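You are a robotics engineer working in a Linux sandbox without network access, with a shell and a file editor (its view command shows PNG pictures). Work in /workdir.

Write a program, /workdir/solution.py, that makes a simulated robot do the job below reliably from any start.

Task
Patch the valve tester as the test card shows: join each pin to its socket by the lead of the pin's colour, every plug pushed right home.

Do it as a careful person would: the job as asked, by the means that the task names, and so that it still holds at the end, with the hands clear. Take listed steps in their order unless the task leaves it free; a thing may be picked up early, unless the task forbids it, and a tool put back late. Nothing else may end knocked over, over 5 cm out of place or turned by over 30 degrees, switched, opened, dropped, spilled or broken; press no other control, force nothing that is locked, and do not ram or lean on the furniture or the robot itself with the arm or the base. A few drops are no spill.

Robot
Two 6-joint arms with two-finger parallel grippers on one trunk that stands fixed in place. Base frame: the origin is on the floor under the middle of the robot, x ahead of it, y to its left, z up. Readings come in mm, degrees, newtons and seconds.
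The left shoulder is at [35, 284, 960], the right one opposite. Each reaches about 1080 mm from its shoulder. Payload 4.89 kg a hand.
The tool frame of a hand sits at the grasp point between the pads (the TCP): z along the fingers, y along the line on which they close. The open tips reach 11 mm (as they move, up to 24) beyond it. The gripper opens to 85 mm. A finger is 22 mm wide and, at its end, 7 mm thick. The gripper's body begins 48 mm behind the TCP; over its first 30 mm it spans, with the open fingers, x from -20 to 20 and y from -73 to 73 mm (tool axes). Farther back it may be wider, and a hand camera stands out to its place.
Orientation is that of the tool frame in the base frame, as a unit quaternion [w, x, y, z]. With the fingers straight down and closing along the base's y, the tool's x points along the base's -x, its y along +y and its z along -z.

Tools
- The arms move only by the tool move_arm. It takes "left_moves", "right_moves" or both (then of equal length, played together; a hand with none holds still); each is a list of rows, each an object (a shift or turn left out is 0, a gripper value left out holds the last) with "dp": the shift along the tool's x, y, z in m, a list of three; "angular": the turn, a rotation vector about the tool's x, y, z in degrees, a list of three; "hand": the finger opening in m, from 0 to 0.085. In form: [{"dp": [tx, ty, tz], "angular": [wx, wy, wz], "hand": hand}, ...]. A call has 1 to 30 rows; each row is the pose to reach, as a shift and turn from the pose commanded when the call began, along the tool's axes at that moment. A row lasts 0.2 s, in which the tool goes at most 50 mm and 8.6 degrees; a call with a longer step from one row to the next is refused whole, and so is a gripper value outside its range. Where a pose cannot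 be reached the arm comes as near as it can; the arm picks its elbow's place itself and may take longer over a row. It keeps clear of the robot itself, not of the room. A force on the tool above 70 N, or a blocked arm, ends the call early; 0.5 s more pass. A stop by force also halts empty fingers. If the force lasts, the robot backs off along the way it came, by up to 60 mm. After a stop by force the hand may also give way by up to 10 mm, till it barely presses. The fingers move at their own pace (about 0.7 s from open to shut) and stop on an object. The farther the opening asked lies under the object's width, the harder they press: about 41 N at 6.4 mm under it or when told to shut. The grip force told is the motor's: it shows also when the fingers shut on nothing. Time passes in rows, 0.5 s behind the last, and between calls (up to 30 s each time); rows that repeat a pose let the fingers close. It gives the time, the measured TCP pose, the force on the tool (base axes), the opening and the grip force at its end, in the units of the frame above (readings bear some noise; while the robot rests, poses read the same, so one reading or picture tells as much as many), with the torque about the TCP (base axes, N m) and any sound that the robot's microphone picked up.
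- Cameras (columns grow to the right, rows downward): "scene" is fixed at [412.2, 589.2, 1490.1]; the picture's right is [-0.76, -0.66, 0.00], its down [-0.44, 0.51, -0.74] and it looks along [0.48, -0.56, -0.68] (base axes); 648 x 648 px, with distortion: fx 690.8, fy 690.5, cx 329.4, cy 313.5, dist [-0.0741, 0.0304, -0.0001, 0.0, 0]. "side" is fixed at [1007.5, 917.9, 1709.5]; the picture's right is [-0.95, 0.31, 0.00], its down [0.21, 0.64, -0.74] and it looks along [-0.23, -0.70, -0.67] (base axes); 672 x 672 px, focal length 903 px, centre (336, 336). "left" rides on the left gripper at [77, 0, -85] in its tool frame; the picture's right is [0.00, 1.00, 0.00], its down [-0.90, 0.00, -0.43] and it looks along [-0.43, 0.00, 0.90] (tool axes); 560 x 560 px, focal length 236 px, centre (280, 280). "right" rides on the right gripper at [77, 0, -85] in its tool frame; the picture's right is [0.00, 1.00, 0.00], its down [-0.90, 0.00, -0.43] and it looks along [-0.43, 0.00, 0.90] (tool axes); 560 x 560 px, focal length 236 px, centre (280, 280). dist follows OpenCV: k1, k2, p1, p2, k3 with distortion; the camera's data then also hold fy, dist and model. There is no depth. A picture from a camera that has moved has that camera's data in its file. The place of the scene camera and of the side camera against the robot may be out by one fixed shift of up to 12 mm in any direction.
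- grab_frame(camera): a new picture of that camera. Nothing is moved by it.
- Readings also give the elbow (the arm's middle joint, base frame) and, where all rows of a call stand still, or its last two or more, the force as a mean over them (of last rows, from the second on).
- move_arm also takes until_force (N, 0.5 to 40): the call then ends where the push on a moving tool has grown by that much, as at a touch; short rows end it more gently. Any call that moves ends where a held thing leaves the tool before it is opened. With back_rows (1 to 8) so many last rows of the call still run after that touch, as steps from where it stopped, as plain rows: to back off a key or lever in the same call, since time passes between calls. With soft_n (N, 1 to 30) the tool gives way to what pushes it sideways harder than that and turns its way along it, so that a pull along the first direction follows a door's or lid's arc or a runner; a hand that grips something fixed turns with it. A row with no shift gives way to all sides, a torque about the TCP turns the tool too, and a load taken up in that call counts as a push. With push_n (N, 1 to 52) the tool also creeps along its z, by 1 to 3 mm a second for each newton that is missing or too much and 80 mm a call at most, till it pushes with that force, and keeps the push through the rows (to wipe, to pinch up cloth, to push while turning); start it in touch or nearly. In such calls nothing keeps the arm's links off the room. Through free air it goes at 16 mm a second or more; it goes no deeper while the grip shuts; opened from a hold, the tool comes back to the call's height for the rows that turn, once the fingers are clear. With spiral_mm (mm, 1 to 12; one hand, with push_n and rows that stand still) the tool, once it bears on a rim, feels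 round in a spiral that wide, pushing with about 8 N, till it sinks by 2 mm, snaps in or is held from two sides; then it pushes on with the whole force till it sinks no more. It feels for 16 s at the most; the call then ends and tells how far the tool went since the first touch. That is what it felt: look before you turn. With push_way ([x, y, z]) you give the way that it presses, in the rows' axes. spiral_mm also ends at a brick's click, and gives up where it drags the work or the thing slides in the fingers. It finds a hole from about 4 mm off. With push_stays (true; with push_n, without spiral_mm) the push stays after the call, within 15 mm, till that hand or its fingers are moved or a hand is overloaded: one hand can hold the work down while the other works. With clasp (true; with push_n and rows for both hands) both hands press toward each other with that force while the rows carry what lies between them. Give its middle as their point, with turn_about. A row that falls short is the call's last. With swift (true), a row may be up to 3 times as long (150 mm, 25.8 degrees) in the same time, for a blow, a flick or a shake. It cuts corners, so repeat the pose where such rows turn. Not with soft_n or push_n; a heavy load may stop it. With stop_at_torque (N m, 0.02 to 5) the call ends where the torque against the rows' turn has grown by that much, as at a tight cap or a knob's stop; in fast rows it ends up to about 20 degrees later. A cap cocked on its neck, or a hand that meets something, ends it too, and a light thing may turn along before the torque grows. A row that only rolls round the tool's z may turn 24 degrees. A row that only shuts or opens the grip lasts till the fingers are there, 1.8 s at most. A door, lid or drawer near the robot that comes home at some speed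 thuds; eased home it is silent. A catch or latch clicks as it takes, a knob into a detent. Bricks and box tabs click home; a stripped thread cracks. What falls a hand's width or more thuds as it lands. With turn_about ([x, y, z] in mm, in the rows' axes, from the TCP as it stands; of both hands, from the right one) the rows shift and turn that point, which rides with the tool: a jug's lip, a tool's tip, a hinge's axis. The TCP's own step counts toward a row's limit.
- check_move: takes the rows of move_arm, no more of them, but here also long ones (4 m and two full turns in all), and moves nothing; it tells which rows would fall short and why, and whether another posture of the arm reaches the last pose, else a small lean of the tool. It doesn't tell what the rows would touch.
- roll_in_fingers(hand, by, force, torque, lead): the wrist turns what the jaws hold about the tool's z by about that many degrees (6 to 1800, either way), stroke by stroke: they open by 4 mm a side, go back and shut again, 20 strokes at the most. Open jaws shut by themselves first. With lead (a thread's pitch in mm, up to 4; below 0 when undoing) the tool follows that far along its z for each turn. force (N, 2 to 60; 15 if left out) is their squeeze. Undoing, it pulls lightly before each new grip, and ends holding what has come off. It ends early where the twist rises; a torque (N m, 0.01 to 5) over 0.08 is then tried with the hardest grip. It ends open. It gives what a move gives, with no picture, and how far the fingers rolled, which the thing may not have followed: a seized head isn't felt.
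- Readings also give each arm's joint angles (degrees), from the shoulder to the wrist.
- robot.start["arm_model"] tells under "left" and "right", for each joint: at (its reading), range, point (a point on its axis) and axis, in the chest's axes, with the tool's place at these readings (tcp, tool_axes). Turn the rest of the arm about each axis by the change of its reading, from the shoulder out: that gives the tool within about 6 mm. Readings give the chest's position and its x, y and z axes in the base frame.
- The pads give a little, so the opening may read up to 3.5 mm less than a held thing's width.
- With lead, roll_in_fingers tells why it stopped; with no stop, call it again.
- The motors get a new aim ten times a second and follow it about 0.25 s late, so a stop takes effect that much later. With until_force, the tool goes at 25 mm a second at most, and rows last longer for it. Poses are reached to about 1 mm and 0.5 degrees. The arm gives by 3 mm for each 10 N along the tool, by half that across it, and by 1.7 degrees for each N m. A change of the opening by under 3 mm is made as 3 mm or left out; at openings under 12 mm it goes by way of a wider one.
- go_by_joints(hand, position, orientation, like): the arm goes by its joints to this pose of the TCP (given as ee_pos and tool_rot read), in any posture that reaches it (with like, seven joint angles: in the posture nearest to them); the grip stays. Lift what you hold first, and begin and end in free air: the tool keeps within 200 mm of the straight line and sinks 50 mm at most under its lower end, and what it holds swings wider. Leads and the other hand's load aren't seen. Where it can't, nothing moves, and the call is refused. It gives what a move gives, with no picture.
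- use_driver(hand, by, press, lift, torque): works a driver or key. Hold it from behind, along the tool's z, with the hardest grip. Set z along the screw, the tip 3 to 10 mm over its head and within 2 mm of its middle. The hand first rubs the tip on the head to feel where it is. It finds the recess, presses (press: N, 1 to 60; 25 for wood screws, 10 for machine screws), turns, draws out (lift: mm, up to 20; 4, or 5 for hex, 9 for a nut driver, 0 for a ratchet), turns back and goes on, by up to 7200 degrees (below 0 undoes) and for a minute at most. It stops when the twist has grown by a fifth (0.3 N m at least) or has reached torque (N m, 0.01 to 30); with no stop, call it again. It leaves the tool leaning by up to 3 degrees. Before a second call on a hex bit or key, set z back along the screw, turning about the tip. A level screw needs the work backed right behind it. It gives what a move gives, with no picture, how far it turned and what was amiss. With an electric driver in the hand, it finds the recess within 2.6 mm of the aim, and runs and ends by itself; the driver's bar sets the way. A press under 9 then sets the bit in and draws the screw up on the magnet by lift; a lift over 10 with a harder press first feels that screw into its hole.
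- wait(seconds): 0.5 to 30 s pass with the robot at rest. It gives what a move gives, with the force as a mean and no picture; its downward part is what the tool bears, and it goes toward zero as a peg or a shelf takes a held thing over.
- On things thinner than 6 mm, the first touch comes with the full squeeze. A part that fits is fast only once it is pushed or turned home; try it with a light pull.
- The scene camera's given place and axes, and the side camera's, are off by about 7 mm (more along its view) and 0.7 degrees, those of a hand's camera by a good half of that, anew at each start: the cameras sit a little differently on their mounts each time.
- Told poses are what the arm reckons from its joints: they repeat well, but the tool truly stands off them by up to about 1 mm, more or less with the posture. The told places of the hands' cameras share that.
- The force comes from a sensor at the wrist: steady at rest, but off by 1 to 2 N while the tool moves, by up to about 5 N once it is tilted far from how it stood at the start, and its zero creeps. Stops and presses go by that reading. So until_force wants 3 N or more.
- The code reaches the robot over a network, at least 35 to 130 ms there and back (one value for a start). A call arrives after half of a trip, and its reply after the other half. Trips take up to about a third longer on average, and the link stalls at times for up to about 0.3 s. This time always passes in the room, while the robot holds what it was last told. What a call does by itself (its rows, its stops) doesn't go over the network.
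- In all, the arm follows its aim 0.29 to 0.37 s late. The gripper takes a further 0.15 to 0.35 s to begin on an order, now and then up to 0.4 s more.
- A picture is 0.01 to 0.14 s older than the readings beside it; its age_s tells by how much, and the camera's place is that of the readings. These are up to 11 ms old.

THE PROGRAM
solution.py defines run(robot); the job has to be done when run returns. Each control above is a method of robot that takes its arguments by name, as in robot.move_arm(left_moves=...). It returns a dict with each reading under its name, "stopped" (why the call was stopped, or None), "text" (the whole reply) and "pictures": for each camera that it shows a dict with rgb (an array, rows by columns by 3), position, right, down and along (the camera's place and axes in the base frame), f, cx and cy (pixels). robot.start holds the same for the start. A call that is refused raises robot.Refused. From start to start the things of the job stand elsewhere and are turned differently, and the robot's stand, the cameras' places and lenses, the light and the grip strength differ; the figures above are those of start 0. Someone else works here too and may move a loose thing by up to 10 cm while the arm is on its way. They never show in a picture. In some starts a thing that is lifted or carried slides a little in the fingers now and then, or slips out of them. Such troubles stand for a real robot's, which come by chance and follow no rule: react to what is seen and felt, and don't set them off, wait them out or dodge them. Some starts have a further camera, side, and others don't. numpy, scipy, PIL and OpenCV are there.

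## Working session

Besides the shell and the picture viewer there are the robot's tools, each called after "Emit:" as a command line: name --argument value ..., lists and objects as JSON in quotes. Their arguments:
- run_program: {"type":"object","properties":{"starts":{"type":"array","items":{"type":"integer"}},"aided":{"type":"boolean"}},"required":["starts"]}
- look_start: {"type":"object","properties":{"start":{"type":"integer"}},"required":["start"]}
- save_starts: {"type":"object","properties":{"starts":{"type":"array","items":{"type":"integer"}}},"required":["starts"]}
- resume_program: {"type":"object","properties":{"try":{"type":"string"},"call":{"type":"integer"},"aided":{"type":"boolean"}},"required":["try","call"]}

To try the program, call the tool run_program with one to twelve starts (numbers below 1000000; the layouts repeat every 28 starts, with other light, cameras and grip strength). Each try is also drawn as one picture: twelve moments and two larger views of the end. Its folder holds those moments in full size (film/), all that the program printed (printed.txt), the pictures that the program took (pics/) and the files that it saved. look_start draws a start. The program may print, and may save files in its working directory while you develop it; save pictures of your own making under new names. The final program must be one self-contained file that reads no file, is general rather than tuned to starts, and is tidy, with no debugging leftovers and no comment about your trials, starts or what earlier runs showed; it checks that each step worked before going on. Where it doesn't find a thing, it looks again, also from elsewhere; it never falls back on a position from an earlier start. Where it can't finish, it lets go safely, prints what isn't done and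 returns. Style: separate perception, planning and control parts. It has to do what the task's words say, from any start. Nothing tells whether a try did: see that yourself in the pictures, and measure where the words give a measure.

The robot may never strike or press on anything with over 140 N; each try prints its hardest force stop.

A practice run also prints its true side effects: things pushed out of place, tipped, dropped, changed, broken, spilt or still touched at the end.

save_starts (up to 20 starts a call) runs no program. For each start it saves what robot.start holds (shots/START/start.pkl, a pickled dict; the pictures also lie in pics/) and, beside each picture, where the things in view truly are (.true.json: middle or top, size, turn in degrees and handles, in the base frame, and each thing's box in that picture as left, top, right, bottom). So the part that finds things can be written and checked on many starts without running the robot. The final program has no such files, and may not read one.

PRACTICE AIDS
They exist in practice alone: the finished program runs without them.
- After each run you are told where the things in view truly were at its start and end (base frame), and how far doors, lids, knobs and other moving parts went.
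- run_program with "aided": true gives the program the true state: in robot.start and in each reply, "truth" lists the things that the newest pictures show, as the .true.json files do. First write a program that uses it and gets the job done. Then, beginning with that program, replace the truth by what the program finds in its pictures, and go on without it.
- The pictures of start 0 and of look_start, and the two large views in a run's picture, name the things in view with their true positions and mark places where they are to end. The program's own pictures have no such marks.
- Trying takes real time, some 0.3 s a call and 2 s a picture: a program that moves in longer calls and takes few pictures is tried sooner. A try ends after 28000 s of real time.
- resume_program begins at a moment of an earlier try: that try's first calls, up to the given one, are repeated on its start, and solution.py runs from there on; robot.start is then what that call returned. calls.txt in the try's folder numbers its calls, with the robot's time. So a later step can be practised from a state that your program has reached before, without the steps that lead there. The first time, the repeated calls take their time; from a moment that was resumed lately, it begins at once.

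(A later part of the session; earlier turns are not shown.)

```bash
cd /workdir; cat src/00_head.py src/10_camera.py src/30_plugs.py
```

```text
"""Patch the valve tester as its test card shows.

Each lead is lifted from the bench by one plug. The other hand takes the plug that
hangs down, so that both ends stay under control, and the two plugs are pushed home
one after the other. The parts are: geometry, perception, planning, control, the job.
"""
from collections import namedtuple
from itertools import product

import cv2
import numpy as np
from scipy.optimize import least_squares, linear_sum_assignment
from scipy.spatial.transform import Rotation

# The colours of the pins from left to right, and of the card's rows from the top.
PIN_ROW = ["brown", "red", "orange", "yellow", "green", "blue", "purple", "grey", "white"]

# Sizes of the parts, in mm and degrees. Lengths on a plug count from the tip of its pin.
PITCH, ROW_GAP, SLOPE = 34.0, 55.0, 20.0
PIN_ROW_HEIGHT = 42.5
TESTER_FRONT, TESTER_BACK, TESTER_HALF_WIDTH, DECK_HEIGHT = -34.0, 168.0, 167.0, 33.0
DISC_RADII = (11.0, 9.5)
PIN_END, BARREL_MIDDLE, PINCH, BARREL_END, PLUG_END = 17.5, 32.5, 39.5, 47.5, 57.0
PIN_RADIUS, BARREL_RADIUS = 2.0, 6.0
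CABLE_LENGTH = 228.0
CARD_WIDTH, CARD_HEIGHT, CARD_LEAN, CARD_STAND = 420.0, 300.0, 30.0, 102.0
CARD_ROWS = 246.0 - 27.8 * np.arange(9)
CARD_BAR, CARD_TEXT, LABEL_TEXT = (-113.0, -13.0), (77.0, 202.0), (11.0, 35.0)

# The hand, in tool axes.
FINGER_TIP, FINGER_HALF_WIDTH, FINGER_THICKNESS = 24.0, 11.0, 7.0

HANDS = ("left", "right")
OTHER = {"left": "right", "right": "left"}
SIDE = {"left": 1.0, "right": -1.0}


class Setback(Exception):
    """A step did not work out; the job decides how to go on."""


class Caught(Exception):
    """A hand cannot be freed from the wiring, so the job ends there."""


# ======================================================================== geometry

EX, EY, UP = np.eye(3)
FINGERS_DOWN = np.diag([-1.0, 1.0, -1.0])

Pose = namedtuple("Pose", "p R")


def unit(v):
    v = np.asarray(v, float)
    return v / np.linalg.norm(v, axis=-1, keepdims=True)


def across(v, axis):
    """The part of v that is square to the unit vector axis."""
    return v - axis * np.dot(v, axis)


def turn(axis, degrees):
    """The matrix of a turn about a unit axis."""
    return cv2.Rodrigues(np.asarray(axis, float) * np.radians(degrees))[0]


def turn_between(a, b):
    """The matrix of the shortest turn that takes unit vector a to b."""
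    axis = np.cross(a, b)
    size = np.linalg.norm(axis)
    return np.eye(3) if size < 1e-9 else turn(axis / size, angle_between(a, b))


def angle_between(a, b):
    return float(np.degrees(np.arctan2(np.linalg.norm(np.cross(a, b)), np.dot(a, b))))


def rotation_vector(matrix):
    """A turn as its axis times its angle in degrees."""
    return np.degrees(cv2.Rodrigues(np.ascontiguousarray(matrix))[0].ravel())


def heading(degrees):
    return np.array([np.cos(np.radians(degrees)), np.sin(np.radians(degrees)), 0.0])


def frame(z, x):
    z = unit(z)
    x = unit(across(np.asarray(x, float), z))
    return np.column_stack([x, np.cross(z, x), z])


def shifted(pose, shift):
    return Pose(pose.p + shift, pose.R)


def leaning(lean, side, roll=0.0):
    """Tool axes whose wrist leans from upright toward the level direction side."""
    tip = turn(unit(np.cross(UP, side)), lean)
    return tip @ turn(UP, roll) @ FINGERS_DOWN


def tilt_and_roll(axes):
    """Split tool axes into a roll about the vertical and a tilt after it."""
    tilt = turn_between(-UP, axes[:, 2])
    x = tilt.T @ axes[:, 0]
    return rotation_vector(tilt), float(np.degrees(np.arctan2(-x[1], -x[0])))


def blend(a, b, shares):
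    """Poses on the way from a to b. The roll never passes the wrist's stop."""
    (tilt_a, roll_a), (tilt_b, roll_b) = tilt_and_roll(a.R), tilt_and_roll(b.R)
    poses = []
    for s in shares:
        tilt = cv2.Rodrigues(np.radians(tilt_a + s * (tilt_b - tilt_a)))[0]
        roll = turn(UP, roll_a + s * (roll_b - roll_a))
        poses.append(Pose(a.p + s * (b.p - a.p), tilt @ roll @ FINGERS_DOWN))
    return poses


def gap(a, b):
    """How far two poses lie apart, in mm and in degrees."""
    return (float(np.linalg.norm(a.p - b.p)),
            float(np.linalg.norm(rotation_vector(a.R.T @ b.R))))


def segment_distance(points, start, end):
    """How far points lie from a segment, and at what share of its length."""
    span = end - start
    share = (points - start) @ span / (span @ span + 1e-9)
    nearest = start + np.clip(share, 0, 1)[..., None] * span
    return np.linalg.norm(points - nearest, axis=-1), share


def box_distance(points, low, high):
    """How far points lie outside a box; below 0 within it."""
    over = np.maximum(np.subtract(low, points), np.subtract(points, high))
    return np.linalg.norm(np.maximum(over, 0), axis=-1) + np.minimum(over.max(axis=-1), 0)


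def finger_tip(opening):
    """How far the fingers reach beyond the TCP; they swing back as they open."""
    return FINGER_TIP - 13.0 * (opening / 85.0) ** 2.3


class Plug(namedtuple("Plug", "tip axis")):
    """A plug's place: the tip of its pin and the way that the pin points."""

    def at(self, length):
        return self.tip - self.axis * length

    @property
    def middle(self):
        return self.at(BARREL_MIDDLE)

    @property
    def slant(self):
        """Of a plug in tool axes: its angle to the fingers."""
        return float(np.degrees(np.arctan2(self.axis[0], self.axis[2])))

    def distance(self, points):
        """How far points lie from the plug's middle line."""
        return segment_distance(points, self.tip, self.at(PLUG_END))[0]

    def in_tool(self, pose):
        return Plug(pose.R.T @ (self.tip - pose.p), pose.R.T @ self.axis)

    def in_base(self, pose):
        return Plug(pose.p + pose.R @ self.tip, pose.R @ self.axis)


class Tester:
    """The tester's place: its middle pin and the heading of its depth."""

    def __init__(self, origin, yaw):
        self.origin, self.yaw = np.asarray(origin, float), float(yaw)
        self.bench = self.origin[2] - PIN_ROW_HEIGHT
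        self.back = heading(yaw)
        self.row = np.cross(self.back, UP)
        slope = np.radians(SLOPE)
        self.uphill = self.back * np.cos(slope) + UP * np.sin(slope)
        self.normal = UP * np.cos(slope) - self.back * np.sin(slope)

    def socket(self, row, column):
        return self.origin + self.row * PITCH * (column - 4) + self.uphill * ROW_GAP * row

    def height(self, points):
        """How far points lie over the panel's plane."""
        return (points - self.origin) @ self.normal

    def local(self, points):
        """Points as depth, place along the rows and height, from the middle pin."""
        return (points - self.origin) @ np.column_stack([self.back, self.row, UP])

    def distance(self, points):
        """How far points lie outside the tester's body, at least; below 0 within it."""
        depth, place, height = np.moveaxis(self.local(points), -1, 0)
        return np.max([TESTER_FRONT - depth, depth - TESTER_BACK, np.abs(place) - TESTER_HALF_WIDTH,
                       height - DECK_HEIGHT, self.height(points)], axis=0)

    def hides(self, point, eye):
        return bool(self.distance(np.linspace(point, eye, 60)).min() < 0)


class Card:
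    """The test card's place: the middle of its lower edge and the heading of its lean."""

    def __init__(self, origin, yaw):
        self.origin, self.back = np.asarray(origin, float), heading(yaw)
        self.row = np.cross(self.back, UP)
        lean = np.radians(CARD_LEAN)
        self.rise = self.back * np.sin(lean) + UP * np.cos(lean)

    def distance(self, points):
        """How far points lie from the card and the stand under it."""
        offsets = points - self.origin
        card = offsets @ np.column_stack([self.row, self.rise, np.cross(self.row, self.rise)])
        stand = offsets @ np.column_stack([self.row, self.back, UP])
        return np.minimum(
            box_distance(card, (-CARD_WIDTH / 2, 0, -8), (CARD_WIDTH / 2, CARD_HEIGHT, 0)),
            box_distance(stand, (-150, 25, -200), (150, 200, 0)))


# ====================================================================== perception

class View:
    """A hand camera's picture, with the camera's place put right for its mount."""

    def __init__(self, hand, picture, tool, opening, mount, palette):
        self.hand, self.picture, self.tool, self.opening = hand, picture, tool, opening
        self.rgb = np.asarray(picture["rgb"], np.float32)
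        self.f = float(picture["f"])
        self.centre = np.array([picture["cx"], picture["cy"]], float) - 0.5
        told = np.column_stack([picture["right"], picture["down"], picture["along"]])
        self.told = Pose(np.asarray(picture["position"], float), told)
        self.set_mount(mount)
        self.palette, self.matches = palette, {}

    def set_mount(self, mount):
        self.position = self.told.p + self.told.R @ mount[:3]
        self.axes = self.told.R @ cv2.Rodrigues(np.radians(mount[3:]))[0]

    def project(self, points):
        seen = (np.asarray(points, float) - self.position) @ self.axes
        return self.centre + self.f * seen[..., :2] / np.maximum(seen[..., 2:], 1e-3)

    def rays(self, pixels):
        flat = (np.asarray(pixels, float) - self.centre) / self.f
        return unit(np.concatenate([flat, np.ones_like(flat[..., :1])], -1) @ self.axes.T)

    def on_plane(self, pixels, point, normal):
        rays = self.rays(pixels)
        reach = np.dot(point - self.position, normal) / (rays @ normal)
        return self.position + rays * reach[..., None]

    def sample(self, points, image=None):
        """The image's values where a two-dimensional array of points shows; 0 outside."""
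        pixels = np.clip(self.project(points), -99, 9999).astype(np.float32)
        return cv2.remap(self.rgb if image is None else image,
                         pixels[..., 0], pixels[..., 1], cv2.INTER_LINEAR)

    def match(self, colour):
        if colour not in self.matches:
            self.matches[colour] = self.palette.match(self.rgb, colour) * self.clear()
        return self.matches[colour]

    def solid(self):
        """Where the picture shows anything but the bare bench and the hand's own fingers."""
        if None not in self.matches:
            self.matches[None] = self.palette.solid(self.rgb) * self.clear()
        return self.matches[None]

    def clear(self):
        """1 where the picture shows the room, 0 where the hand's own fingers are."""
        mask = np.ones(self.rgb.shape[:2], np.float32)
        half, tip = self.opening / 2, finger_tip(self.opening)
        for side in (-1, 1):
            pad = [(half, tip + 1), (half + 9, tip + 1), (half, tip - 42), (half + 12, tip - 42)]
            link = [(half, tip - 42), (half + 16, tip - 34), (55 + half / 2, -62), (8, -55), (8, -90)]
            palm = [(0, -47), (22, -47), (45, -70), (0, -90)]
            for outline, width in ((pad, 12), (link, 14), (palm, 18)):
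                corners = np.array([(x, side * y, z) for x in (-width, width) for y, z in outline])
                pixels = self.project(self.tool.p + corners @ self.tool.R.T)
                cv2.fillConvexPoly(mask, cv2.convexHull(pixels.astype(np.int32)), 0.0)
        return mask


def level_grid(xs, ys, height):
    x, y = np.meshgrid(xs, ys, indexing="ij")
    return np.stack([x, y, np.full_like(x, height, dtype=float)], -1)


# --- colours

# Twins have nearly the same tint and differ in brightness; the darker one comes first.
TWIN_PAIRS = (("grey", "white"), ("brown", "orange"))
TWINS = {**dict(TWIN_PAIRS), **{light: dark for dark, light in TWIN_PAIRS}}
USUAL_LEVELS = {"grey": 0.28, "white": 0.82, "brown": 0.05, "orange": 0.72}


def tint(rgb):
    """A colour without its brightness, as two numbers."""
    rgb = np.asarray(rgb, np.float32)
    logs = 1.15 * np.log(rgb + 0.12 * rgb.max(axis=-1, keepdims=True) + 5)
    return logs @ np.float32([[0.707, 0.408], [0.0, -0.816], [-0.707, 0.408]])


def brightness(rgb):
    return np.log(np.max(rgb, axis=-1) + 6)


class Palette:
    """How one camera shows the bench and the nine colours, taken from the tester's pins."""

    def __init__(self, views, tester):
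        angles = np.linspace(0, 2 * np.pi, 24, endpoint=False)[:, None]
        ring = 7.5 * (np.cos(angles) * tester.row + np.sin(angles) * tester.uphill)
        pins = np.array([tester.socket(0, column) for column in range(9)])
        strip = pins * [1, 1, 0] + UP * tester.bench - tester.back * 65
        discs = np.median([np.median(view.sample(pins[:, None] + ring), 1) for view in views], 0)
        bench = np.median([np.median(view.sample(strip[None])[0], 0) for view in views], 0)
        self.tints = dict(zip(PIN_ROW, tint(discs)))
        self.neutral, self.bench = self.tints["grey"], tint(bench)

    def shaded(self, colour, share):
        """The colour's tint, paled by gloss (share under 1) or deepened by shade."""
        return self.neutral + share * (self.tints[colour] - self.neutral)

    def match(self, rgb, colour):
        """For each pixel, how much it shows this colour rather than the bench (0 to 1)."""
        tints, own = tint(rgb), self.shaded(colour, 0.9)
        edge, share = segment_distance(tints, self.bench, own)
        deep = self.shaded(colour, 1.9) + 0.35 * (self.neutral - self.bench)
        off = np.minimum(edge, segment_distance(tints, own, deep)[0])
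        lit = np.clip((rgb.max(axis=-1) - 14) / 14, 0, 1)
        if colour in ("grey", "white"):
            lit = np.clip((rgb.max(axis=-1) - 30) / 20, 0, 1)
        return (np.clip(1.5 * share - 0.25, 0, 1) * np.clip(2 - off / 0.14, 0, 1) * lit
                ).astype(np.float32)

    def solid(self, rgb):
        """For each pixel, how much it differs from the bare bench (0 to 1)."""
        off = np.linalg.norm(tint(rgb) - self.bench, axis=-1)
        return np.clip(off / 0.12 - 0.7, 0, 1).astype(np.float32)

    def is_like(self, rgb, colour):
        """Whether a barrel has the tint of this colour or of its twin."""
        def miss(name):
            return segment_distance(tint(rgb), self.shaded(name, 0.85), self.shaded(name, 1.4))[0]

        return min(PIN_ROW, key=miss) in (colour, TWINS.get(colour))


# --- plugs

def climb(score, start, spread, rounds=9, count=500):
    """The best numbers near start, by drawing guesses ever closer round the best so far."""
    random = np.random.default_rng(0)
    mean, scatter = np.asarray(start, float), np.diag(np.square(spread).astype(float))
    for _ in range(rounds):
        guesses = random.multivariate_normal(mean, scatter, count, method="eigh")
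        guesses[0] = mean
        best = guesses[np.argsort(score(guesses))[-count // 14:]]
        mean, scatter = best.mean(axis=0), 0.15 * scatter + 1.1 * np.cov(best.T)
    return mean, float(score(mean[None])[0])


def plug_outline():
    """Test points in (+) and beside (-) a plug: length, rim, margin, offset and weight.

    Seen at a slant, an end of the barrel bulges by its rim; a margin is kept in the picture.
    """
    points = []
    for side in (-1, 1):
        for length in np.linspace(PIN_END + 3, BARREL_END - 3, 5):
            points += [(length, 0, 0, side * 2.0, 0.5), (length, 0, 0, side * 4.8, 1.0),
                       (length, 0, 0, side * 7.2, -1.0), (length, 0, 0, side * 9.0, -0.5)]
        for end, way in ((PIN_END, -1), (BARREL_END, 1)):
            for margin in (1.2, 3.0):
                points += [(end, way * 4.0, -way * margin, side * 4.5, 1.0),
                           (end, way * 4.0, way * margin, side * 4.8, -1.0)]
        points += [(BARREL_END + 5, 0, 0, side * 1.5, 1.0), (PIN_END - 9, 0, 0, side * 3.3, -0.5),
                   (PLUG_END + 4 + side * 3, 0, 0, 0, 1.0), (-5 + side * 2, 0, 0, 0, -1.0)]
    points = np.array(points)
    points[:, 4] /= points[:, 4].clip(0).sum()
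    return points.T


PLUG_OUTLINE = plug_outline()
GOOD_FIT, FAINT_FIT = 0.53, 0.36


def outline_score(view, image, tips, axes):
    """How well plugs at these places fit a picture of their colour (up to 1)."""
    length, rim, margin, offset, weight = PLUG_OUTLINE
    rays = unit(tips - axes * BARREL_MIDDLE - view.position)
    cosine = np.abs(np.sum(axes * rays, axis=1, keepdims=True))
    sine = np.sqrt(np.maximum(1 - cosine ** 2, 0.1))
    lengths = length + (rim * cosine + margin) / sine
    points = (tips[:, None] - axes[:, None] * lengths[..., None]
              + unit(np.cross(axes, rays))[:, None] * offset[:, None])
    seen = view.sample(points, image)
    return seen @ weight - np.abs(seen @ (np.minimum(weight, 0) * np.sign(offset)))


def plug_edges(sides):
    """Points on a plug's outline: length, offset, bulge, outward way (forward, aside), weight.

    sides are the lengths at which the barrel's sides can be seen.
    """
    points = [(2.0, 0.0, 0.0, 2.0, 1, 0, 2.0)]
    for side in (-1, 1):
        points += [(length, side * PIN_RADIUS, 0, 0, 0, side, 0.5) for length in (3, 6, 9, 12)]
        points += [(length, side * BARREL_RADIUS, 0, 0, 0, side, 1.0) for length in sides]
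        points += [(length, side * (4.2 - 0.17 * (length - BARREL_END)), 0, 0, 0, side, 0.7)
                   for length in (51, 53, 55)]
        points += [(PIN_END, side * offset, np.sqrt(BARREL_RADIUS ** 2 - offset ** 2), 0, 1, 0, 1.0)
                   for offset in (0.8, 3.0, 3.8, 4.6)]
        points += [(BARREL_END, side * 5.0, -3.3, 0, -1, 0, 2.5), (PLUG_END, side * 2.0, -1.5, 0, -1, 0, 1.0)]
    points = np.array(points, float)
    points[:, 6] /= points[:, 6].sum()
    return points.T


FREE_EDGES, HELD_EDGES = plug_edges(np.linspace(20, 45, 6)), plug_edges((18.5, 20.0, 21.5))


def edge_score(view, edges, tips, axes, reach):
    """How well the outlines of plugs at these places lie on the picture's edges (up to 1)."""
    length, offset, bulge, cap, forward, aside, weight = (column[:, None] for column in edges)
    centres = tips[:, None] - axes[:, None] * length
    rays = unit(centres - view.position)
    sides = unit(np.cross(axes[:, None], rays))
    fronts = np.cross(rays, sides)
    cosine = np.abs(np.sum(axes[:, None] * rays, axis=2, keepdims=True))
    points = centres + sides * offset + fronts * (bulge * cosine + cap)
    step = reach * (fronts * forward + sides * aside)
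    inner, outer = (np.log(view.sample(points + way * step) + 15) for way in (-1, 1))
    contrast = np.linalg.norm(outer - inner, axis=2)
    return contrast / (contrast + 0.3) @ weight[:, 0]


def fit_plug(views, colour, guess, shift, swing):
    """The plug near guess that best fits its colour and the edges in the views, and how well.

    shift is the doubt about its place along x, y and z, swing that about its sideways
    and its upward turn.
    """
    level = frame(guess.axis, np.cross(UP if abs(guess.axis[2]) < 0.9 else EX, guess.axis))
    spread = np.array([*shift, *swing], float)

    def places(x):
        axes = unit(guess.axis + np.radians(x[:, 3:]) @ level[:, :2].T)
        return guess.middle + x[:, :3] + axes * BARREL_MIDDLE, axes

    def by_colour(x):
        return np.mean([outline_score(view, view.match(colour), *places(x)) for view in views], 0)

    def by_edges(x):
        return np.mean([edge_score(view, FREE_EDGES, *places(x),
                                   0.8 * np.linalg.norm(guess.middle - view.position) / view.f)
                        for view in views], 0)

    def doubt(x):
        return np.sum((x / spread) ** 2, axis=1)

    rough, _ = climb(lambda x: by_colour(x) - 0.004 * doubt(x), np.zeros(5), spread, rounds=6)
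    best, _ = climb(lambda x: by_edges(x) + 0.2 * by_colour(x) - 0.002 * doubt(x - rough),
                    rough, 0.6 * spread, rounds=7, count=400)
    tips, axes = places(best[None])
    return Plug(tips[0], axes[0]), float(by_colour(best[None])[0] + by_edges(best[None])[0]) / 2


def rough_plugs(views, colour, places, axes, count):
    """The best few plugs with their middle at one of these places, along one of these axes."""
    fits = np.zeros((len(axes), len(places)))
    for view in views if len(places) else []:
        image = cv2.GaussianBlur(view.match(colour), (0, 0), 1.0)
        for fit, axis in zip(fits, axes):
            fit += outline_score(view, image, places + axis * BARREL_MIDDLE,
                                 np.broadcast_to(axis, places.shape)) / len(views)
    best, plugs = fits.max(axis=0), []
    while len(plugs) < count and np.any(best > 0.25):
        i = best.argmax()
        axis = axes[fits[:, i].argmax()]
        plugs.append(Plug(places[i] + axis * BARREL_MIDDLE, axis))
        best[plugs[-1].distance(places) < 9] = 0
    return plugs


def filled_places(views, colour, grid, allowed=True):
    """Those points of a grid round which every view shows the colour."""
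    points = grid.reshape(len(grid), -1, 3)
    filled = allowed * np.min([view.sample(points, cv2.blur(view.match(colour), (5, 5)))
                               for view in views], axis=0)
    order = np.argsort(-filled.ravel())[:min(6000, int((filled > 0.5).sum()))]
    return points.reshape(-1, 3)[order]


def barrel_colours(view, plug):
    """The colour of a lying plug's barrel, and that of the bench beside it."""
    side = unit(np.cross(plug.axis, plug.middle - view.position))
    line = np.array([plug.at(length) for length in np.linspace(PIN_END + 4, BARREL_END - 4, 12)])
    inside = view.sample(line[:, None] + side * np.linspace(-3, 3, 5)[:, None]).reshape(-1, 3)
    beside = view.sample(line[:, None] + side * np.array([[-20], [-14], [14], [20]])).reshape(-1, 3)
    bare = beside[np.argsort(view.palette.solid(beside), kind="stable")[:30]]
    return np.median(inside, axis=0), np.median(bare, axis=0)


Find = namedtuple("Find", "fit plug level")


def lying_plugs(view, colour, tester, middle, reach):
    """The plugs of a colour that lie on the bench round middle, best first.

    Plugs of its twin may be among them; a find's level, its brightness over the bench, tells.
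    """
    offsets = np.arange(-reach, reach, 2.0)
    grid = level_grid(middle[0] + offsets, middle[1] + offsets, tester.bench + BARREL_RADIUS)
    bare = cv2.blur(view.sample(grid, 1 - view.solid()), (25, 25))
    crowded = cv2.blur(view.sample(grid, view.match(colour)), (13, 13))
    places = filled_places([view], colour, grid,
                           (bare > 0.3) & (crowded < 0.8) & (tester.distance(grid) > 0))
    axes = np.array([heading(angle) for angle in range(0, 360, 12)])
    found = []
    for guess in rough_plugs([view], colour, places, axes, 6):
        if tester.hides(guess.middle, view.position):
            continue
        turned = Plug(guess.at(2 * BARREL_MIDDLE), -guess.axis)
        plug, fit = max((fit_plug([view], colour, start, (2, 2, 0.01), (5, 0.01))
                         for start in (guess, turned)), key=lambda result: result[1])
        barrel, bench = barrel_colours(view, plug)
        if fit > GOOD_FIT and view.palette.is_like(barrel, colour):
            found.append(Find(fit, plug, float(brightness(barrel) - brightness(bench))))
    return distinct(found)


def still_lying(view, colour, plugs):
    """Those of these lying plugs that a view bears out, if only faintly, each fitted anew."""
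    fits = [fit_plug([view], colour, plug, (2, 2, 0.01), (5, 0.01)) for plug in plugs]
    return [plug for plug, fit in fits if fit > FAINT_FIT]


def distinct(found):
    """Of finds at the same place only the best; the best come first."""
    kept = []
    for find in sorted(found, key=lambda find: -find.fit):
        if all(other.plug.distance(find.plug.middle) > 9 for other in kept):
            kept.append(find)
    return kept


def lying_leads(views, tester):
    """The plugs of all nine leads, as far as the views show them: {colour: finds}."""
    found = {colour: [find for view in views
                      for find in lying_plugs(view, colour, tester, view.tool.p, 300)]
             for colour in PIN_ROW if colour != "white"}
    leads = {colour: distinct(finds)[:2] for colour, finds in found.items() if colour not in TWINS}
    for dark, light in TWIN_PAIRS:
        four = sorted(distinct(found[dark] + found.get(light, []))[:4], key=lambda find: find.level)
        if len(four) == 4 and four[2].level + four[3].level > four[0].level + four[1].level + 0.4:
            leads[dark], leads[light] = four[:2], four[2:]
    return {colour: finds for colour, finds in leads.items() if len(finds) == 2}


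def clutter_under(view, pose, height):
    """How much lies where the open fingers of this pose come down or close (0 to 1)."""
    foot = pose.p + pose.R[:, 2] * FINGER_TIP
    along, aside = unit(across(pose.R[:, 0], UP)), unit(across(pose.R[:, 1], UP))
    offsets = np.array([*range(-22, -9), *range(10, 23)], float)
    points = foot + along * np.arange(-16, 13, 2.0)[:, None, None] + aside * offsets[:, None]
    points[..., 2] = height + 5
    return float(view.sample(points, view.solid()).mean())


def crowded_side(view, plug):
    """The level way from a lying plug toward that side on which more lies close to its barrel."""
    aside = unit(np.cross(UP, plug.axis))
    line = np.array([plug.at(length) for length in np.linspace(PIN_END, BARREL_END, 8)])
    return max((aside, -aside), key=lambda way: view.sample(
        line[:, None] + way * np.arange(9, 22, 2.0)[:, None], view.solid()).mean())


def hanging_plug(views, colour, middle, reach):
    """The plug that hangs within reach (x, y, z) of middle, from two views or more."""
    xs, ys, zs = (np.arange(c - r, c + r + 1, 2.5) for c, r in zip(middle, reach))
    grid = np.stack(np.meshgrid(xs, ys, zs, indexing="ij"), -1)
    axes = [-UP] + [unit(heading(angle) * slant - UP)
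                    for slant in (0.25, 0.55) for angle in range(0, 360, 45)]
    guesses = rough_plugs(views, colour, filled_places(views, colour, grid), np.array(axes), 3)
    fits = [fit_plug(views, colour, guess, (2.5, 2.5, 2.5), (8, 8)) for guess in guesses]
    return max(fits, key=lambda result: result[1], default=(None, 0.0))


def hole_brightness(views, colour, tester, mark):
    """How bright a socket's middle is at the least, against its lead's colour; an open hole is dark."""
    angles = np.linspace(0, 2 * np.pi, 12, endpoint=False)[None, :, None]
    ring = np.cos(angles) * tester.row + np.sin(angles) * tester.uphill
    socket, pin = tester.socket(*mark), tester.socket(0, PIN_ROW.index(colour))
    return min((view.sample(socket + ring).max(axis=2).min() / np.median(view.sample(pin + 8 * ring).max(axis=2))
                for view in views if view.sample(socket + 8 * ring, view.clear()).min() > 0.99), default=1.0)


def held_plug(views, grip, touched=None):
    """How a plug sits in the fingers, from the hand's own views, and how well that fits.

    They tell neither the plug's slant nor how far off it is, so the plug is taken to have
    slid along itself. If its pin stands on the panel of the touched tester in the last view,
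    a shift across shows too; most of a large one comes from a turn about the pinch.
    """
    ways, tool = np.array([grip.axis, EY, np.cross(EY, grip.axis)]), views[-1].tool

    def places(x):
        pivot = (x[:, 2] - np.clip(x[:, 2], -1.5, 1.5)) / (PINCH - PIN_END)
        angles = np.radians(grip.slant) + pivot
        axes = np.column_stack([np.sin(angles), 0 * angles, np.cos(angles)])
        tips = grip.at(PIN_END) + x @ ways + axes * PIN_END
        if touched:
            over = touched.height(tool.p + tips @ tool.R.T) / (axes @ tool.R.T @ touched.normal)
            tips = tips - axes * over[:, None]
        return tips, axes

    def fit(x, reach):
        tips, axes = places(x)
        return np.mean([edge_score(view, HELD_EDGES, view.tool.p + tips @ view.tool.R.T,
                                   axes @ view.tool.R.T, reach) for view in views], axis=0)

    def score(x, reach):
        return fit(x, reach) - (0.04 if touched else 0.02) * np.sum(np.log1p((x / (2.0, 0.7, 1.0)) ** 2), axis=1)

    spread = np.array([0.01, 0.6, 3.5] if touched else [5.0, 0.6, 0.01])
    rough, _ = climb(lambda x: score(x, 1.0), np.zeros(3), spread, rounds=4)
    best, _ = climb(lambda x: score(x, 0.5), rough, spread / 4, rounds=5)
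    tips, axes = places(best[None])
    return Plug(tips[0], axes[0]), float(fit(best[None], 0.5)[0])
```

```bash
cd /workdir; cat src/55_plan.py
```

```text
OPEN_WIDE, OPEN_TO_PICK, OPEN_TO_TAKE, OPEN_AT_PANEL, SHUT = 85.0, 26.0, 45.0, 23.0, 0.0

# The side from which each hand comes to a hanging plug, and those from which it looks first.
TAKING_SIDE = {"left": 158.0, "right": 245.0}
WATCHING_SIDES = {"left": (210.0, 155.0), "right": (175.0, 230.0)}

# A plug is carried HIGH over the wiring, comes down a GATE outside its row and goes in LOW.
# So it pushes the other leads aside, and never dives through one of their loops.
HIGH, LOW, GATE = 165.0, 16.0, 40.0
LEAST_MARGIN = 4.0

# The awkwardness of a way that cannot be taken, and of one by another pin.
NO_WAY, DETOUR = 99.0, 8.0

# Where a pin is tried round its socket's middle: toward the wrist and aside, in mm.
DABS = np.array([(0, 0), (1.8, 0), (-1.8, 0), (3.6, 0), (-3.6, 0), (0.9, 1.4), (-0.9, -1.4),
                 (0.9, -1.4), (-0.9, 1.4), (5.4, 0), (-5.4, 0)])


def slanted_grip(slant):
    """A plug slanted in the pads, its barrel 6 mm proud of the fingertips."""
    axis = turn(EY, slant) @ UP
    return Plug(UP * 12.0 + axis * PINCH, axis)


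BEST_GRIP = slanted_grip(39.0)


def is_fit_to_plug(grip):
    """Whether a plug is held firmly, and so that the fingers let it go right home."""
    corner = np.array([FINGER_HALF_WIDTH, 0, FINGER_TIP])
    proud = (grip.at(PIN_END) - corner) @ grip.axis
    return 1.5 < proud < 13 and 24 < grip.slant < 56 and grip.distance(UP * 12.0) < 8


def placing(grip, tip, axis, side):
    """The pose that puts a held plug at tip, along axis, with the wrist leaning toward side."""
    axes = frame(axis, side) @ frame(grip.axis, EX).T
    return Pose(tip - axes @ grip.tip, axes)


def plugging(tester, grip, mark, azimuth, height, out=0.0):
    """The pose with the pin's tip this high over a socket and so far outside its row.

    azimuth turns the hand's lean leftward from the front.
    """
    tip = tester.socket(*mark) + tester.normal * height + tester.uphill * (out if mark[0] else -out)
    return placing(grip, tip, -tester.normal, turn(tester.normal, -azimuth) @ -tester.uphill)


def backed(pose, distance):
    return shifted(pose, -pose.R[:, 2] * distance)


def looking(target, distance, lean, side, roll):
    """A pose from which the hand's camera sees target clear of the fingers."""
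    axes = leaning(lean, heading(side), roll)
    return Pose(target - axes @ (unit([-0.3, 0, 0.95]) * distance + [77, 0, -85]), axes)


def resting(hand):
    return Pose(np.array([450.0, SIDE[hand] * 365, 1130.0]), leaning(10, -EX))


def hanging_place(held):
    """Where the other plug's middle hangs when this plug is held in the air."""
    rise = -held.axis[2]
    return (held.at(PLUG_END) - across(held.axis, UP) * (45 + 50 * rise)
            - UP * (235 - 30 * rise - 30 * rise ** 2))


def patching_order(targets, waits):
    """An order of the leads that fills the upper row outward.

    targets gives each colour's column; waits holds pairs (lead, lead that should go before it).
    """
    colours = sorted(targets, key=targets.get)
    orders = []
    for ways in product((False, True), repeat=len(colours) - 1):
        low = high = ways.count(False)
        order = [colours[low]]
        for way in ways:
            low, high = low - (not way), high + way
            order.append(colours[high if way else low])
        orders.append(order)

    def cost(order):
        early = sum(order.index(later) < order.index(sooner) for later, sooner in waits)
        crossed = sum(min(PIN_ROW.index(a), targets[a]) < targets[b] < max(PIN_ROW.index(a), targets[a])
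                      for i, a in enumerate(order) for b in order[i + 1:])
        return 10 * early + crossed + 0.1 * abs(targets[order[0]] - 4)

    return min(orders, key=cost)


class Planner:
    """Chooses poses and ways that the arms can reach and that keep clear of the room."""

    def __init__(self, start):
        chest = Pose(np.array(start["chest position"], float), np.array(start["chest axes"]).T)
        self.models = {hand: ArmModel(start["arm_model"][hand], chest) for hand in HANDS}
        self.tester, self.card, self.front, self.wall = None, None, 0.0, -560.0
        self.patched = {}

    # --- clearance

    def distance(self, points):
        """How far points lie from the bench, the wall, the tester and the card."""
        gaps = [points[:, 1] - self.wall]
        if self.tester:
            local = self.tester.local(points)
            gaps += [points[:, 2] - self.tester.bench, self.tester.distance(points),
                     box_distance(local, (100, -150, 0), (160, 150, 55)),
                     box_distance(local, (110, -20, 0), (150, 20, 90))]
        if self.card:
            gaps.append(self.card.distance(points))
        return np.min(gaps, axis=0)

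    def margin(self, poses, openings, hanging=None):
        """The least gap between the arms, or a hanging lead, and all else; pads aside.

        It is below 0 for poses that the arms cannot take.
        """
        bodies, gaps = [], []
        for hand, pose in poses.items():
            model = self.models[hand]
            joints = model.solve(pose)
            if joints is None:
                return -999.0
            body = np.vstack([hand_balls(pose, openings[hand]), model.balls(joints)])
            bodies.append(body)
            gaps.append(np.min(self.distance(body[4:, :3]) - body[4:, 3]))
            if model.strain(joints):
                gaps.append(-2 * model.strain(joints))
        if len(bodies) == 2:
            gaps.append(balls_gap(*bodies) - 10)
        if hanging:
            hand, grip = hanging
            gaps.append(self.hanging_margin(grip.in_base(poses[hand])))
        return float(min(gaps))

    def hanging_margin(self, held):
        """How clear of the room a lead hangs from this plug, and how well over the bench."""
        line = hanging_place(held) + UP * np.array([[-BARREL_MIDDLE], [30], [90]])
        return min(self.distance(line).min() - 15, self.wiring_distance(line).min() + 20,
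                   line[0, 0] - self.front - 10)

    def wiring_distance(self, points):
        """How far points lie from the space that the patched leads take up."""
        if not self.patched:
            return np.full(len(points), 999.0)
        panel = (points - self.tester.origin) @ np.column_stack(
            [self.tester.row, self.tester.uphill, self.tester.normal])
        return box_distance(panel, (-165, -35, 0), (165, ROW_GAP + 25, 145))

    def is_free(self, hand, pose):
        """Whether an open hand can stand there, clear of the room and of the wiring."""
        return self.way_margin({hand: pose}, [{hand: pose}], {hand: OPEN_WIDE}) > 10

    def way_margin(self, now, stages, openings, hanging=None):
        least = 999.0
        for stage in stages:
            goals = {**now, **stage}
            steps = max(max(np.divide(gap(now[hand], goals[hand]), (30, 10))) for hand in now)
            shares = np.linspace(0, 1, int(steps) + 2)[1:]
            ways = {hand: blend(now[hand], goals[hand], shares) for hand in now}
            for i in range(len(shares)):
                poses = {hand: way[i] for hand, way in ways.items()}
                least = min(least, self.margin(poses, openings, hanging))
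                for hand in stage:
                    balls = hand_balls(poses[hand], openings[hand])
                    least = min(least, np.min(self.wiring_distance(balls[:, :3]) - balls[:, 3]) + 25)
            now = goals
        return least

    def route(self, now, goals, openings, hanging=None):
        """Stages that bring the hands from now to their goals, round what is in the way."""
        ways = [[goals]]
        if hanging:
            ways.append(self.along_front(now, goals, *hanging) + [goals])
        for back, rise in ((0, 70), (70, 30), (60, 150), (160, 60), (150, 220), (260, 160)):
            shift = UP * rise - EX * back
            first, second = ({hand: shifted(poses[hand], shift) for hand in goals}
                             for poses in (now, goals))
            ways += [[second, goals], [first, goals], [first, second, goals]]
        return self.freest(now, ways, openings, 20.0, hanging)

    def freest(self, now, ways, openings, wanted, hanging=None):
        """The first of the ways that has the wanted margin, or else the one with the most.

        No way is asked to be freer than the place where it begins or ends.
        """
        start, end = (self.way_margin(poses, [poses], openings, hanging) - 2
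                      for poses in (now, {**now, **ways[0][-1]}))
        margins = []
        for way in ways:
            margins.append(self.way_margin(now, way, openings, hanging))
            if margins[-1] >= min(wanted, start, max(end, 0)) > -500:
                return way
        if max(margins) < min(-5, max(start, -60)):
            raise Setback("there is no free way for the arms")
        return ways[int(np.argmax(margins))]

    def along_front(self, now, goals, hand, grip):
        """Stages that carry a hanging lead along the strip of bench in front of the tester."""
        start, end = (hanging_place(grip.in_base(poses[hand])) for poses in (now, goals))
        shares = np.linspace(0, 1, 5)
        stages = []
        for share, pose in zip(shares, blend(now[hand], goals[hand], shares)):
            place = start + share * (end - start)
            edge = self.tester.origin + self.tester.row * np.clip(self.tester.local(place)[1], -200, 200)
            place[0] = min(place[0], max(self.front + 45, (self.front + edge[0]) / 2 - 30))
            stages.append({hand: shifted(pose, place - hanging_place(grip.in_base(pose)))})
        return stages

    def swing(self, now, grips, goals):
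        """Stages that bring two hands with one lead between them round each other to their goals."""
        turns = {hand: blend(now[hand], goals[hand], (0.25, 0.5, 0.75)) for hand in HANDS}
        stages = []
        for left, right in zip(turns["left"], turns["right"]):
            span = (grips["left"].in_base(left).at(PLUG_END) - grips["right"].in_base(right).at(PLUG_END))
            wanted = np.sqrt(max(165 ** 2 - span[0] ** 2 - span[2] ** 2, 0))
            spread = EY * max(0.0, min(wanted, 140) - span[1]) / 2
            stages.append({"left": shifted(left, spread), "right": shifted(right, -spread)})
        ways = []
        for back, rise, ends in product((0, 60), (0, 50, 100), (False, True)):
            way = [now] + stages + [goals] if ends else stages
            ways.append([{hand: shifted(pose, UP * rise - EX * back) for hand, pose in stage.items()}
                         for stage in way] + [goals])
        return self.freest(now, ways, dict.fromkeys(HANDS, 12.0), 8.0)

    # --- picking a plug off the bench

    def search_poses(self, trace):
        """Hands and poses from which they see the bench, part by part, beginning near trace."""
        places = ((-40, 290, 110, 10), (70, 270, 110, 20), (-130, 40, 200, 0), (0, 450, 110, 15),
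                  (170, 400, 110, 35), (-110, 230, 70, 0))
        near = self.nearer_hand(trace)
        ways = [(near, Pose(np.array([*trace[:2], self.tester.bench + 160]), leaning(10, -EX)))]
        for hand in (near, OTHER[near]):
            ways += [(hand, Pose(self.tester.origin + (ahead, aside * SIDE[hand], rise), leaning(lean, -EX)))
                     for ahead, aside, rise, lean in places]
        return [(hand, pose) for hand, pose in ways if self.is_free(hand, pose)]

    def nearer_hand(self, point):
        return "left" if self.tester.local(point)[1] < 0 else "right"

    def picks(self, plug):
        """Ways to grip a lying plug's barrel: (awkwardness, pose)."""
        yaw = np.degrees(np.arctan2(plug.axis[1], plug.axis[0]))
        pads = np.array([(x, y * (OPEN_TO_PICK / 2 + FINGER_THICKNESS), FINGER_TIP)
                         for x in (-FINGER_HALF_WIDTH, FINGER_HALF_WIDTH) for y in (-1, 1)])
        for skew, lean, tilt in product((0, -12, 12, -23, 23, -33, 33), (20, 5, 32, 44, 56, -20, -35),
                                        (0, -7, 7)):
            way = heading(yaw + skew)
            axes = turn(way, tilt) @ leaning(lean, -way, yaw + skew - 180)
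            slope = np.tan(np.radians(abs(lean)))
            chord = (min(5 / slope, 2 * FINGER_HALF_WIDTH) - 5 * slope) / 2 * np.sign(lean)
            corner = np.array([-FINGER_HALF_WIDTH * np.sign(lean), 0, FINGER_TIP])
            place = plug.middle - way * chord - axes @ corner
            place[2] = plug.middle[2] - BARREL_RADIUS + 0.2 - np.min(pads @ axes[2])
            cost = (skew / 16) ** 2 + ((lean - 20) / 30) ** 2 + (tilt / 5) ** 2
            yield cost, Pose(place, axes)

    def pick(self, hands, plugs, clutter):
        """The best (hand, plug, pose, approach) for these plugs; clutter rates a pose."""
        rated = [(cost + clutter(pose), plug, pose) for plug in plugs for cost, pose in self.picks(plug)]
        ways = [(cost + 4 * (hand != self.nearer_hand(plug.middle)), hand, plug, pose)
                for cost, plug, pose in rated for hand in hands]
        best, best_cost = None, NO_WAY
        for cost, hand, plug, pose in sorted(ways, key=lambda way: way[0]):
            if cost > best_cost:
                break
            pads = hand_balls(pose, OPEN_TO_PICK)[:4]
            if np.min(self.tester.distance(pads[:, :3])) < 9:
                continue
            lifted = shifted(pose, UP * 12)
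            for approach in (shifted(pose, UP * 60), backed(shifted(pose, UP * 25), 60)):
                margin = min(self.margin({hand: p}, {hand: OPEN_TO_PICK}) for p in (lifted, approach))
                total = cost + max(0.0, 30 - margin) / 8
                if margin > 8 and total < best_cost:
                    best, best_cost = (hand, plug, pose, approach), total
        if best is None:
            raise Setback("no plug of the lead can be reached")
        return best

    def lifting(self, now, hand, grip, openings):
        """Stages that raise a gripped lead until it hangs clear of the bench or the wiring."""
        pose = now[hand]
        lowest = hanging_place(grip.in_base(pose)) - UP * BARREL_MIDDLE
        depth, place, _ = self.tester.local(lowest)
        over_tester = abs(place) < TESTER_HALF_WIDTH + 10 and depth > TESTER_FRONT - 10
        rise = self.tester.bench + (210 if over_tester else 45) - lowest[2]
        if rise < 25:
            return []
        ways = [[{hand: shifted(pose, -EX * back * 0.7 + UP * rise * 0.2)},
                 {hand: Pose(pose.p - EX * back + UP * rise, turn(EY, -back / 6) @ pose.R)}]
                for back in (0, 40, 80, 120, 160)]
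        return max(ways, key=lambda way: min(self.way_margin(now, way, openings), 8))

    # --- passing a hanging plug from hand to hand

    def station(self):
        """Where a lead is passed on: its hanging plug's middle, over the bench beside the tester."""
        corner = self.tester.socket(0, 0) - self.tester.row * 31
        return np.array([max(self.front + 105, corner[0] - 60), corner[1] + 150, self.tester.bench + 92])

    def upright_taking(self, hand, middle, veer=0.0):
        """The pose that takes a plug which hangs straight down."""
        return placing(BEST_GRIP, middle - UP * BARREL_MIDDLE, -UP, heading(TAKING_SIDE[hand] + veer))

    def taking(self, hand, plug, grip, holder, veer):
        """The pose that takes a hanging plug in this grip, clear of the holder's pose."""
        upright = self.upright_taking(hand, plug.middle, veer)
        openings = {hand: OPEN_TO_TAKE, OTHER[hand]: 12.0}

        def cost(pose):
            margin = min(self.margin({hand: backed(pose, back), OTHER[hand]: holder}, openings)
                         for back in (0, 50))
            return max(0.0, 15 - margin) + gap(pose, upright)[1] / 10

        pose = min((placing(grip, plug.tip, plug.axis, heading(TAKING_SIDE[hand] + veer + more))
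                    for more in (0, -20, 20, -40, 40, -70, 70)), key=cost)
        if cost(pose) > 25:
            raise Setback("the hanging plug cannot be reached")
        return pose

    def watching(self, hand, middle, holder):
        """Pairs of free poses from which a hand sees a plug that hangs near middle, against the bench."""
        openings = {hand: OPEN_TO_TAKE, OTHER[hand]: 12.0}
        for veer in (0, 20, 40):
            pair = [looking(middle, 220, 37, side, side - 180)
                    for side in np.subtract(WATCHING_SIDES[hand], veer * SIDE[hand])]
            if all(self.margin({hand: pose, OTHER[hand]: holder}, openings) > 15 for pose in pair):
                yield pair

    def holding(self, hand, grip):
        """The pose in which a hand lets its lead hang at the station.

        The cable should leave toward the other hand: it then bends away from that hand's body.
        """
        station, other = self.station(), OTHER[hand]
        take, openings = self.upright_taking(other, station), {hand: 12.0, other: OPEN_TO_TAKE}
        ways = []
        for lean, side, roll in product((12, 25, 38, 50), (-20, 20, 45, 75), (45, 75, 105, 135, 160)):
            axes = leaning(lean, heading(180 - side * SIDE[hand]), -roll * SIDE[hand])
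            held = grip.in_base(Pose(np.zeros(3), axes))
            facing = unit(across(-held.axis, UP)) @ heading(TAKING_SIDE[other])
            cost = 8 * max(0.0, -held.axis[2] - 0.7) + lean / 50 + roll / 150 + 2 * (1 - facing)
            ways.append((cost, Pose(station - hanging_place(held), axes)))
        best, best_cost = None, NO_WAY
        for cost, pose in sorted(ways, key=lambda way: way[0]):
            if cost > best_cost:
                break
            margin = self.margin({hand: shifted(pose, UP * 15), other: take}, openings)
            pairs = list(self.watching(other, station, pose))
            cost += max(0.0, 35 - margin) / 8 + (3 - len(pairs)) / 2
            if margin > 0 and pairs and cost < best_cost:
                best, best_cost = pose, cost
        if best is None:
            raise Setback("the hands cannot meet")
        return best

    def letting_hang(self, hand, grips):
        """Poses from which this hand lets its plug hang at the station, under the other hand."""
        axes = self.upright_taking(hand, self.station()).R
        middle = self.station() + unit(across(-axes[:, 2], UP)) * 10 + UP * 15
        return {hand: Pose(middle - axes @ grips[hand].middle, axes),
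                OTHER[hand]: self.holding(OTHER[hand], grips[OTHER[hand]])}

    # --- plugging in

    def wiring(self):
        """Points on the plugs that stand in the panel, and on the arches of their leads."""
        plugs, arches, normal = [np.zeros((0, 3))], [np.zeros((0, 3))], self.tester.normal
        angles = np.linspace(0, np.pi, 20)[:, None]
        for marks in self.patched.values():
            a, b = (self.tester.socket(*mark) for mark in marks)
            plugs += [foot + normal * np.array([[10], [24]]) for foot in (a, b)]
            height = 0.47 * np.sqrt(CABLE_LENGTH ** 2 - 1.2 * np.sum((a - b) ** 2))
            arches.append(a + (b - a) * (1 - np.cos(angles)) / 2
                          + normal * (40 + height * np.sin(angles)))
        return np.vstack(plugs), np.vstack(arches)

    def pair(self, first, grip, mark, azimuth, height, out):
        """Poses with one hand's plug over a socket of the upper row, and the other's waiting near."""
        second, tester = OTHER[first], self.tester
        waiting = plugging(tester, BEST_GRIP, mark, SIDE[second] * 25, 62 + 0.75 * height)
        shift = tester.row * SIDE[first] * 90 + tester.uphill * (out / 2 - 115)
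        return {first: plugging(tester, grip, mark, azimuth, height, out), second: shifted(waiting, shift)}

    def entering(self, hand, grip, mark, azimuth):
        """The stages by which a held plug comes to stand over its socket."""
        if mark[0]:
            return [self.pair(hand, grip, mark, azimuth, *place)
                    for place in ((HIGH, GATE), (LOW, GATE), (LOW, 0))]
        return [{hand: plugging(self.tester, grip, mark, azimuth, *place), OTHER[hand]: resting(OTHER[hand])}
                for place in ((70, GATE + 10), (LOW, GATE), (LOW, 0))]

    def plugging_margin(self, hand, grip, mark, azimuth):
        """The least margin of a hand that pushes a plug home and draws back."""
        home = plugging(self.tester, grip, mark, azimuth, -PIN_END)
        return min(self.margin({hand: pose}, {hand: OPEN_AT_PANEL}) for pose in (home, backed(home, 140)))

    def plugging_way(self, hand, grip, mark):
        """The side from which a hand best comes to a socket: (awkwardness, azimuth)."""
        plugs, arches = self.wiring()
        ways = [(NO_WAY, 0.0)]
        for outward in (-15, 0, 15, 35, 55, 75, 90) if mark[0] else (-15, 0, 8, 15, 25, 40, 55, 70):
            azimuth = outward * SIDE[hand]
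            margin = min(self.plugging_margin(hand, grip, mark, azimuth),
                         *(self.margin(stage, dict.fromkeys(HANDS, 12.0))
                           for stage in self.entering(hand, grip, mark, azimuth)))
            balls = hand_balls(plugging(self.tester, grip, mark, azimuth, -PIN_END), OPEN_AT_PANEL)

            def depths(points):
                return np.max(balls[:, 3] - np.linalg.norm(points[:, None] - balls[:, :3], axis=2), 1)

            cost = (np.sum(np.maximum(depths(plugs) + 9, 0)) + np.sum(np.maximum(depths(arches) + 10, 0)) / 40
                    + max(0.0, 18 - margin) / 4 + (abs(outward - 70) / 60 if mark[0] else abs(outward - 8) / 40))
            if margin > LEAST_MARGIN + 3:
                ways.append((float(cost), azimuth))
        return min(ways)

    def pin_way(self, hand, grip, pin):
        """How a hand best brings a plug toward its pin: (awkwardness, azimuth, the pin that it takes).

        If it can hardly reach there, it takes a free pin nearer by, and the other hand moves the plug on.
        """
        def way(mark, more):
            cost, azimuth = self.plugging_way(hand, grip, mark)
            return cost + more + 3 * DETOUR * (abs(azimuth) > 30), azimuth, mark

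        direct = way(pin, 0)
        if not direct[0] > DETOUR > self.plugging_way(OTHER[hand], BEST_GRIP, pin)[0]:
            return direct
        free = {(0, column) for column in range(9)} - {marks[1] for marks in self.patched.values()}
        spares = [((0, pin[1] - int(SIDE[hand]) * step), DETOUR + step) for step in (1, 2, 3)]
        return min([direct] + [way(spare, more) for spare, more in spares if spare in free])

    def sharing(self, grips, marks):
        """Which hand best takes a lead's upper socket: (hand, its way there, the other's way to the pin)."""
        ways = [(hand, self.plugging_way(hand, grips[hand], marks[0]),
                 self.pin_way(OTHER[hand], grips[OTHER[hand]], marks[1])) for hand in HANDS]
        return min(ways, key=lambda way: way[1][0] + way[2][0])

    def waiting_for(self, colour, marks):
        """Pairs (lead, this lead) for the pins that have to stay free if this lead needs a detour."""
        _, _, (_, _, (_, column)) = self.sharing(dict.fromkeys(HANDS, BEST_GRIP), marks)
        low, high = sorted((column, marks[1][1]))
        return {(other, colour) for other in PIN_ROW[low:high + 1] if other != colour}

    def sheddings(self, hand, pose):
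        """Ways to draw back fingers on which a lead hangs.

        They slacken it, point at one part of the panel or another, and rise out of the wiring.
        """
        tester, turns = self.tester, []
        for row, column in ((0.5, 4), (0, 0), (0, 8), (1, 0), (1, 8)):
            toward = unit(tester.socket(row, column) + tester.normal * 30 - pose.p)
            turning = rotation_vector(turn_between(pose.R[:, 2], toward))
            turns.append(turn(unit(turning), min(np.linalg.norm(turning) + 10, 30)) @ pose.R)
        outward = tester.uphill * (GATE if (pose.p - tester.origin) @ tester.uphill > 0 else -GATE)
        ways = [(pose.R, tester.normal * 40 + outward), (pose.R, tester.normal * 80)]
        for axes, shift in ways + [(axes, UP * 20 - axes[:, 2] * 80) for axes in turns]:
            eased = Pose(pose.p + pose.R[:, 2] * 10, axes)
            drawn = shifted(eased, shift)
            risen = shifted(drawn, UP * max(0.0, HIGH - tester.height(drawn.p)) - EX * 20)
            way = [{hand: eased}, {hand: drawn}, {hand: risen}]
            if min(self.margin(stage, {hand: OPEN_AT_PANEL}) for stage in way) > LEAST_MARGIN:
                yield way

    def lowering(self, poses, grips):
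        """Poses that bring held plugs straight down, as near to what lies under them as the arms can go."""
        while True:
            lower = {hand: shifted(pose, -UP * 8) if hand in grips else pose for hand, pose in poses.items()}
            ends = [grips[hand].in_base(lower[hand]).at(length) for hand in grips for length in (0, PLUG_END)]
            if self.distance(np.array(ends)).min() < 8 or self.margin(lower, dict.fromkeys(HANDS, 40.0)) < 0:
                return {hand: poses[hand] for hand in grips}
            poses = lower
```

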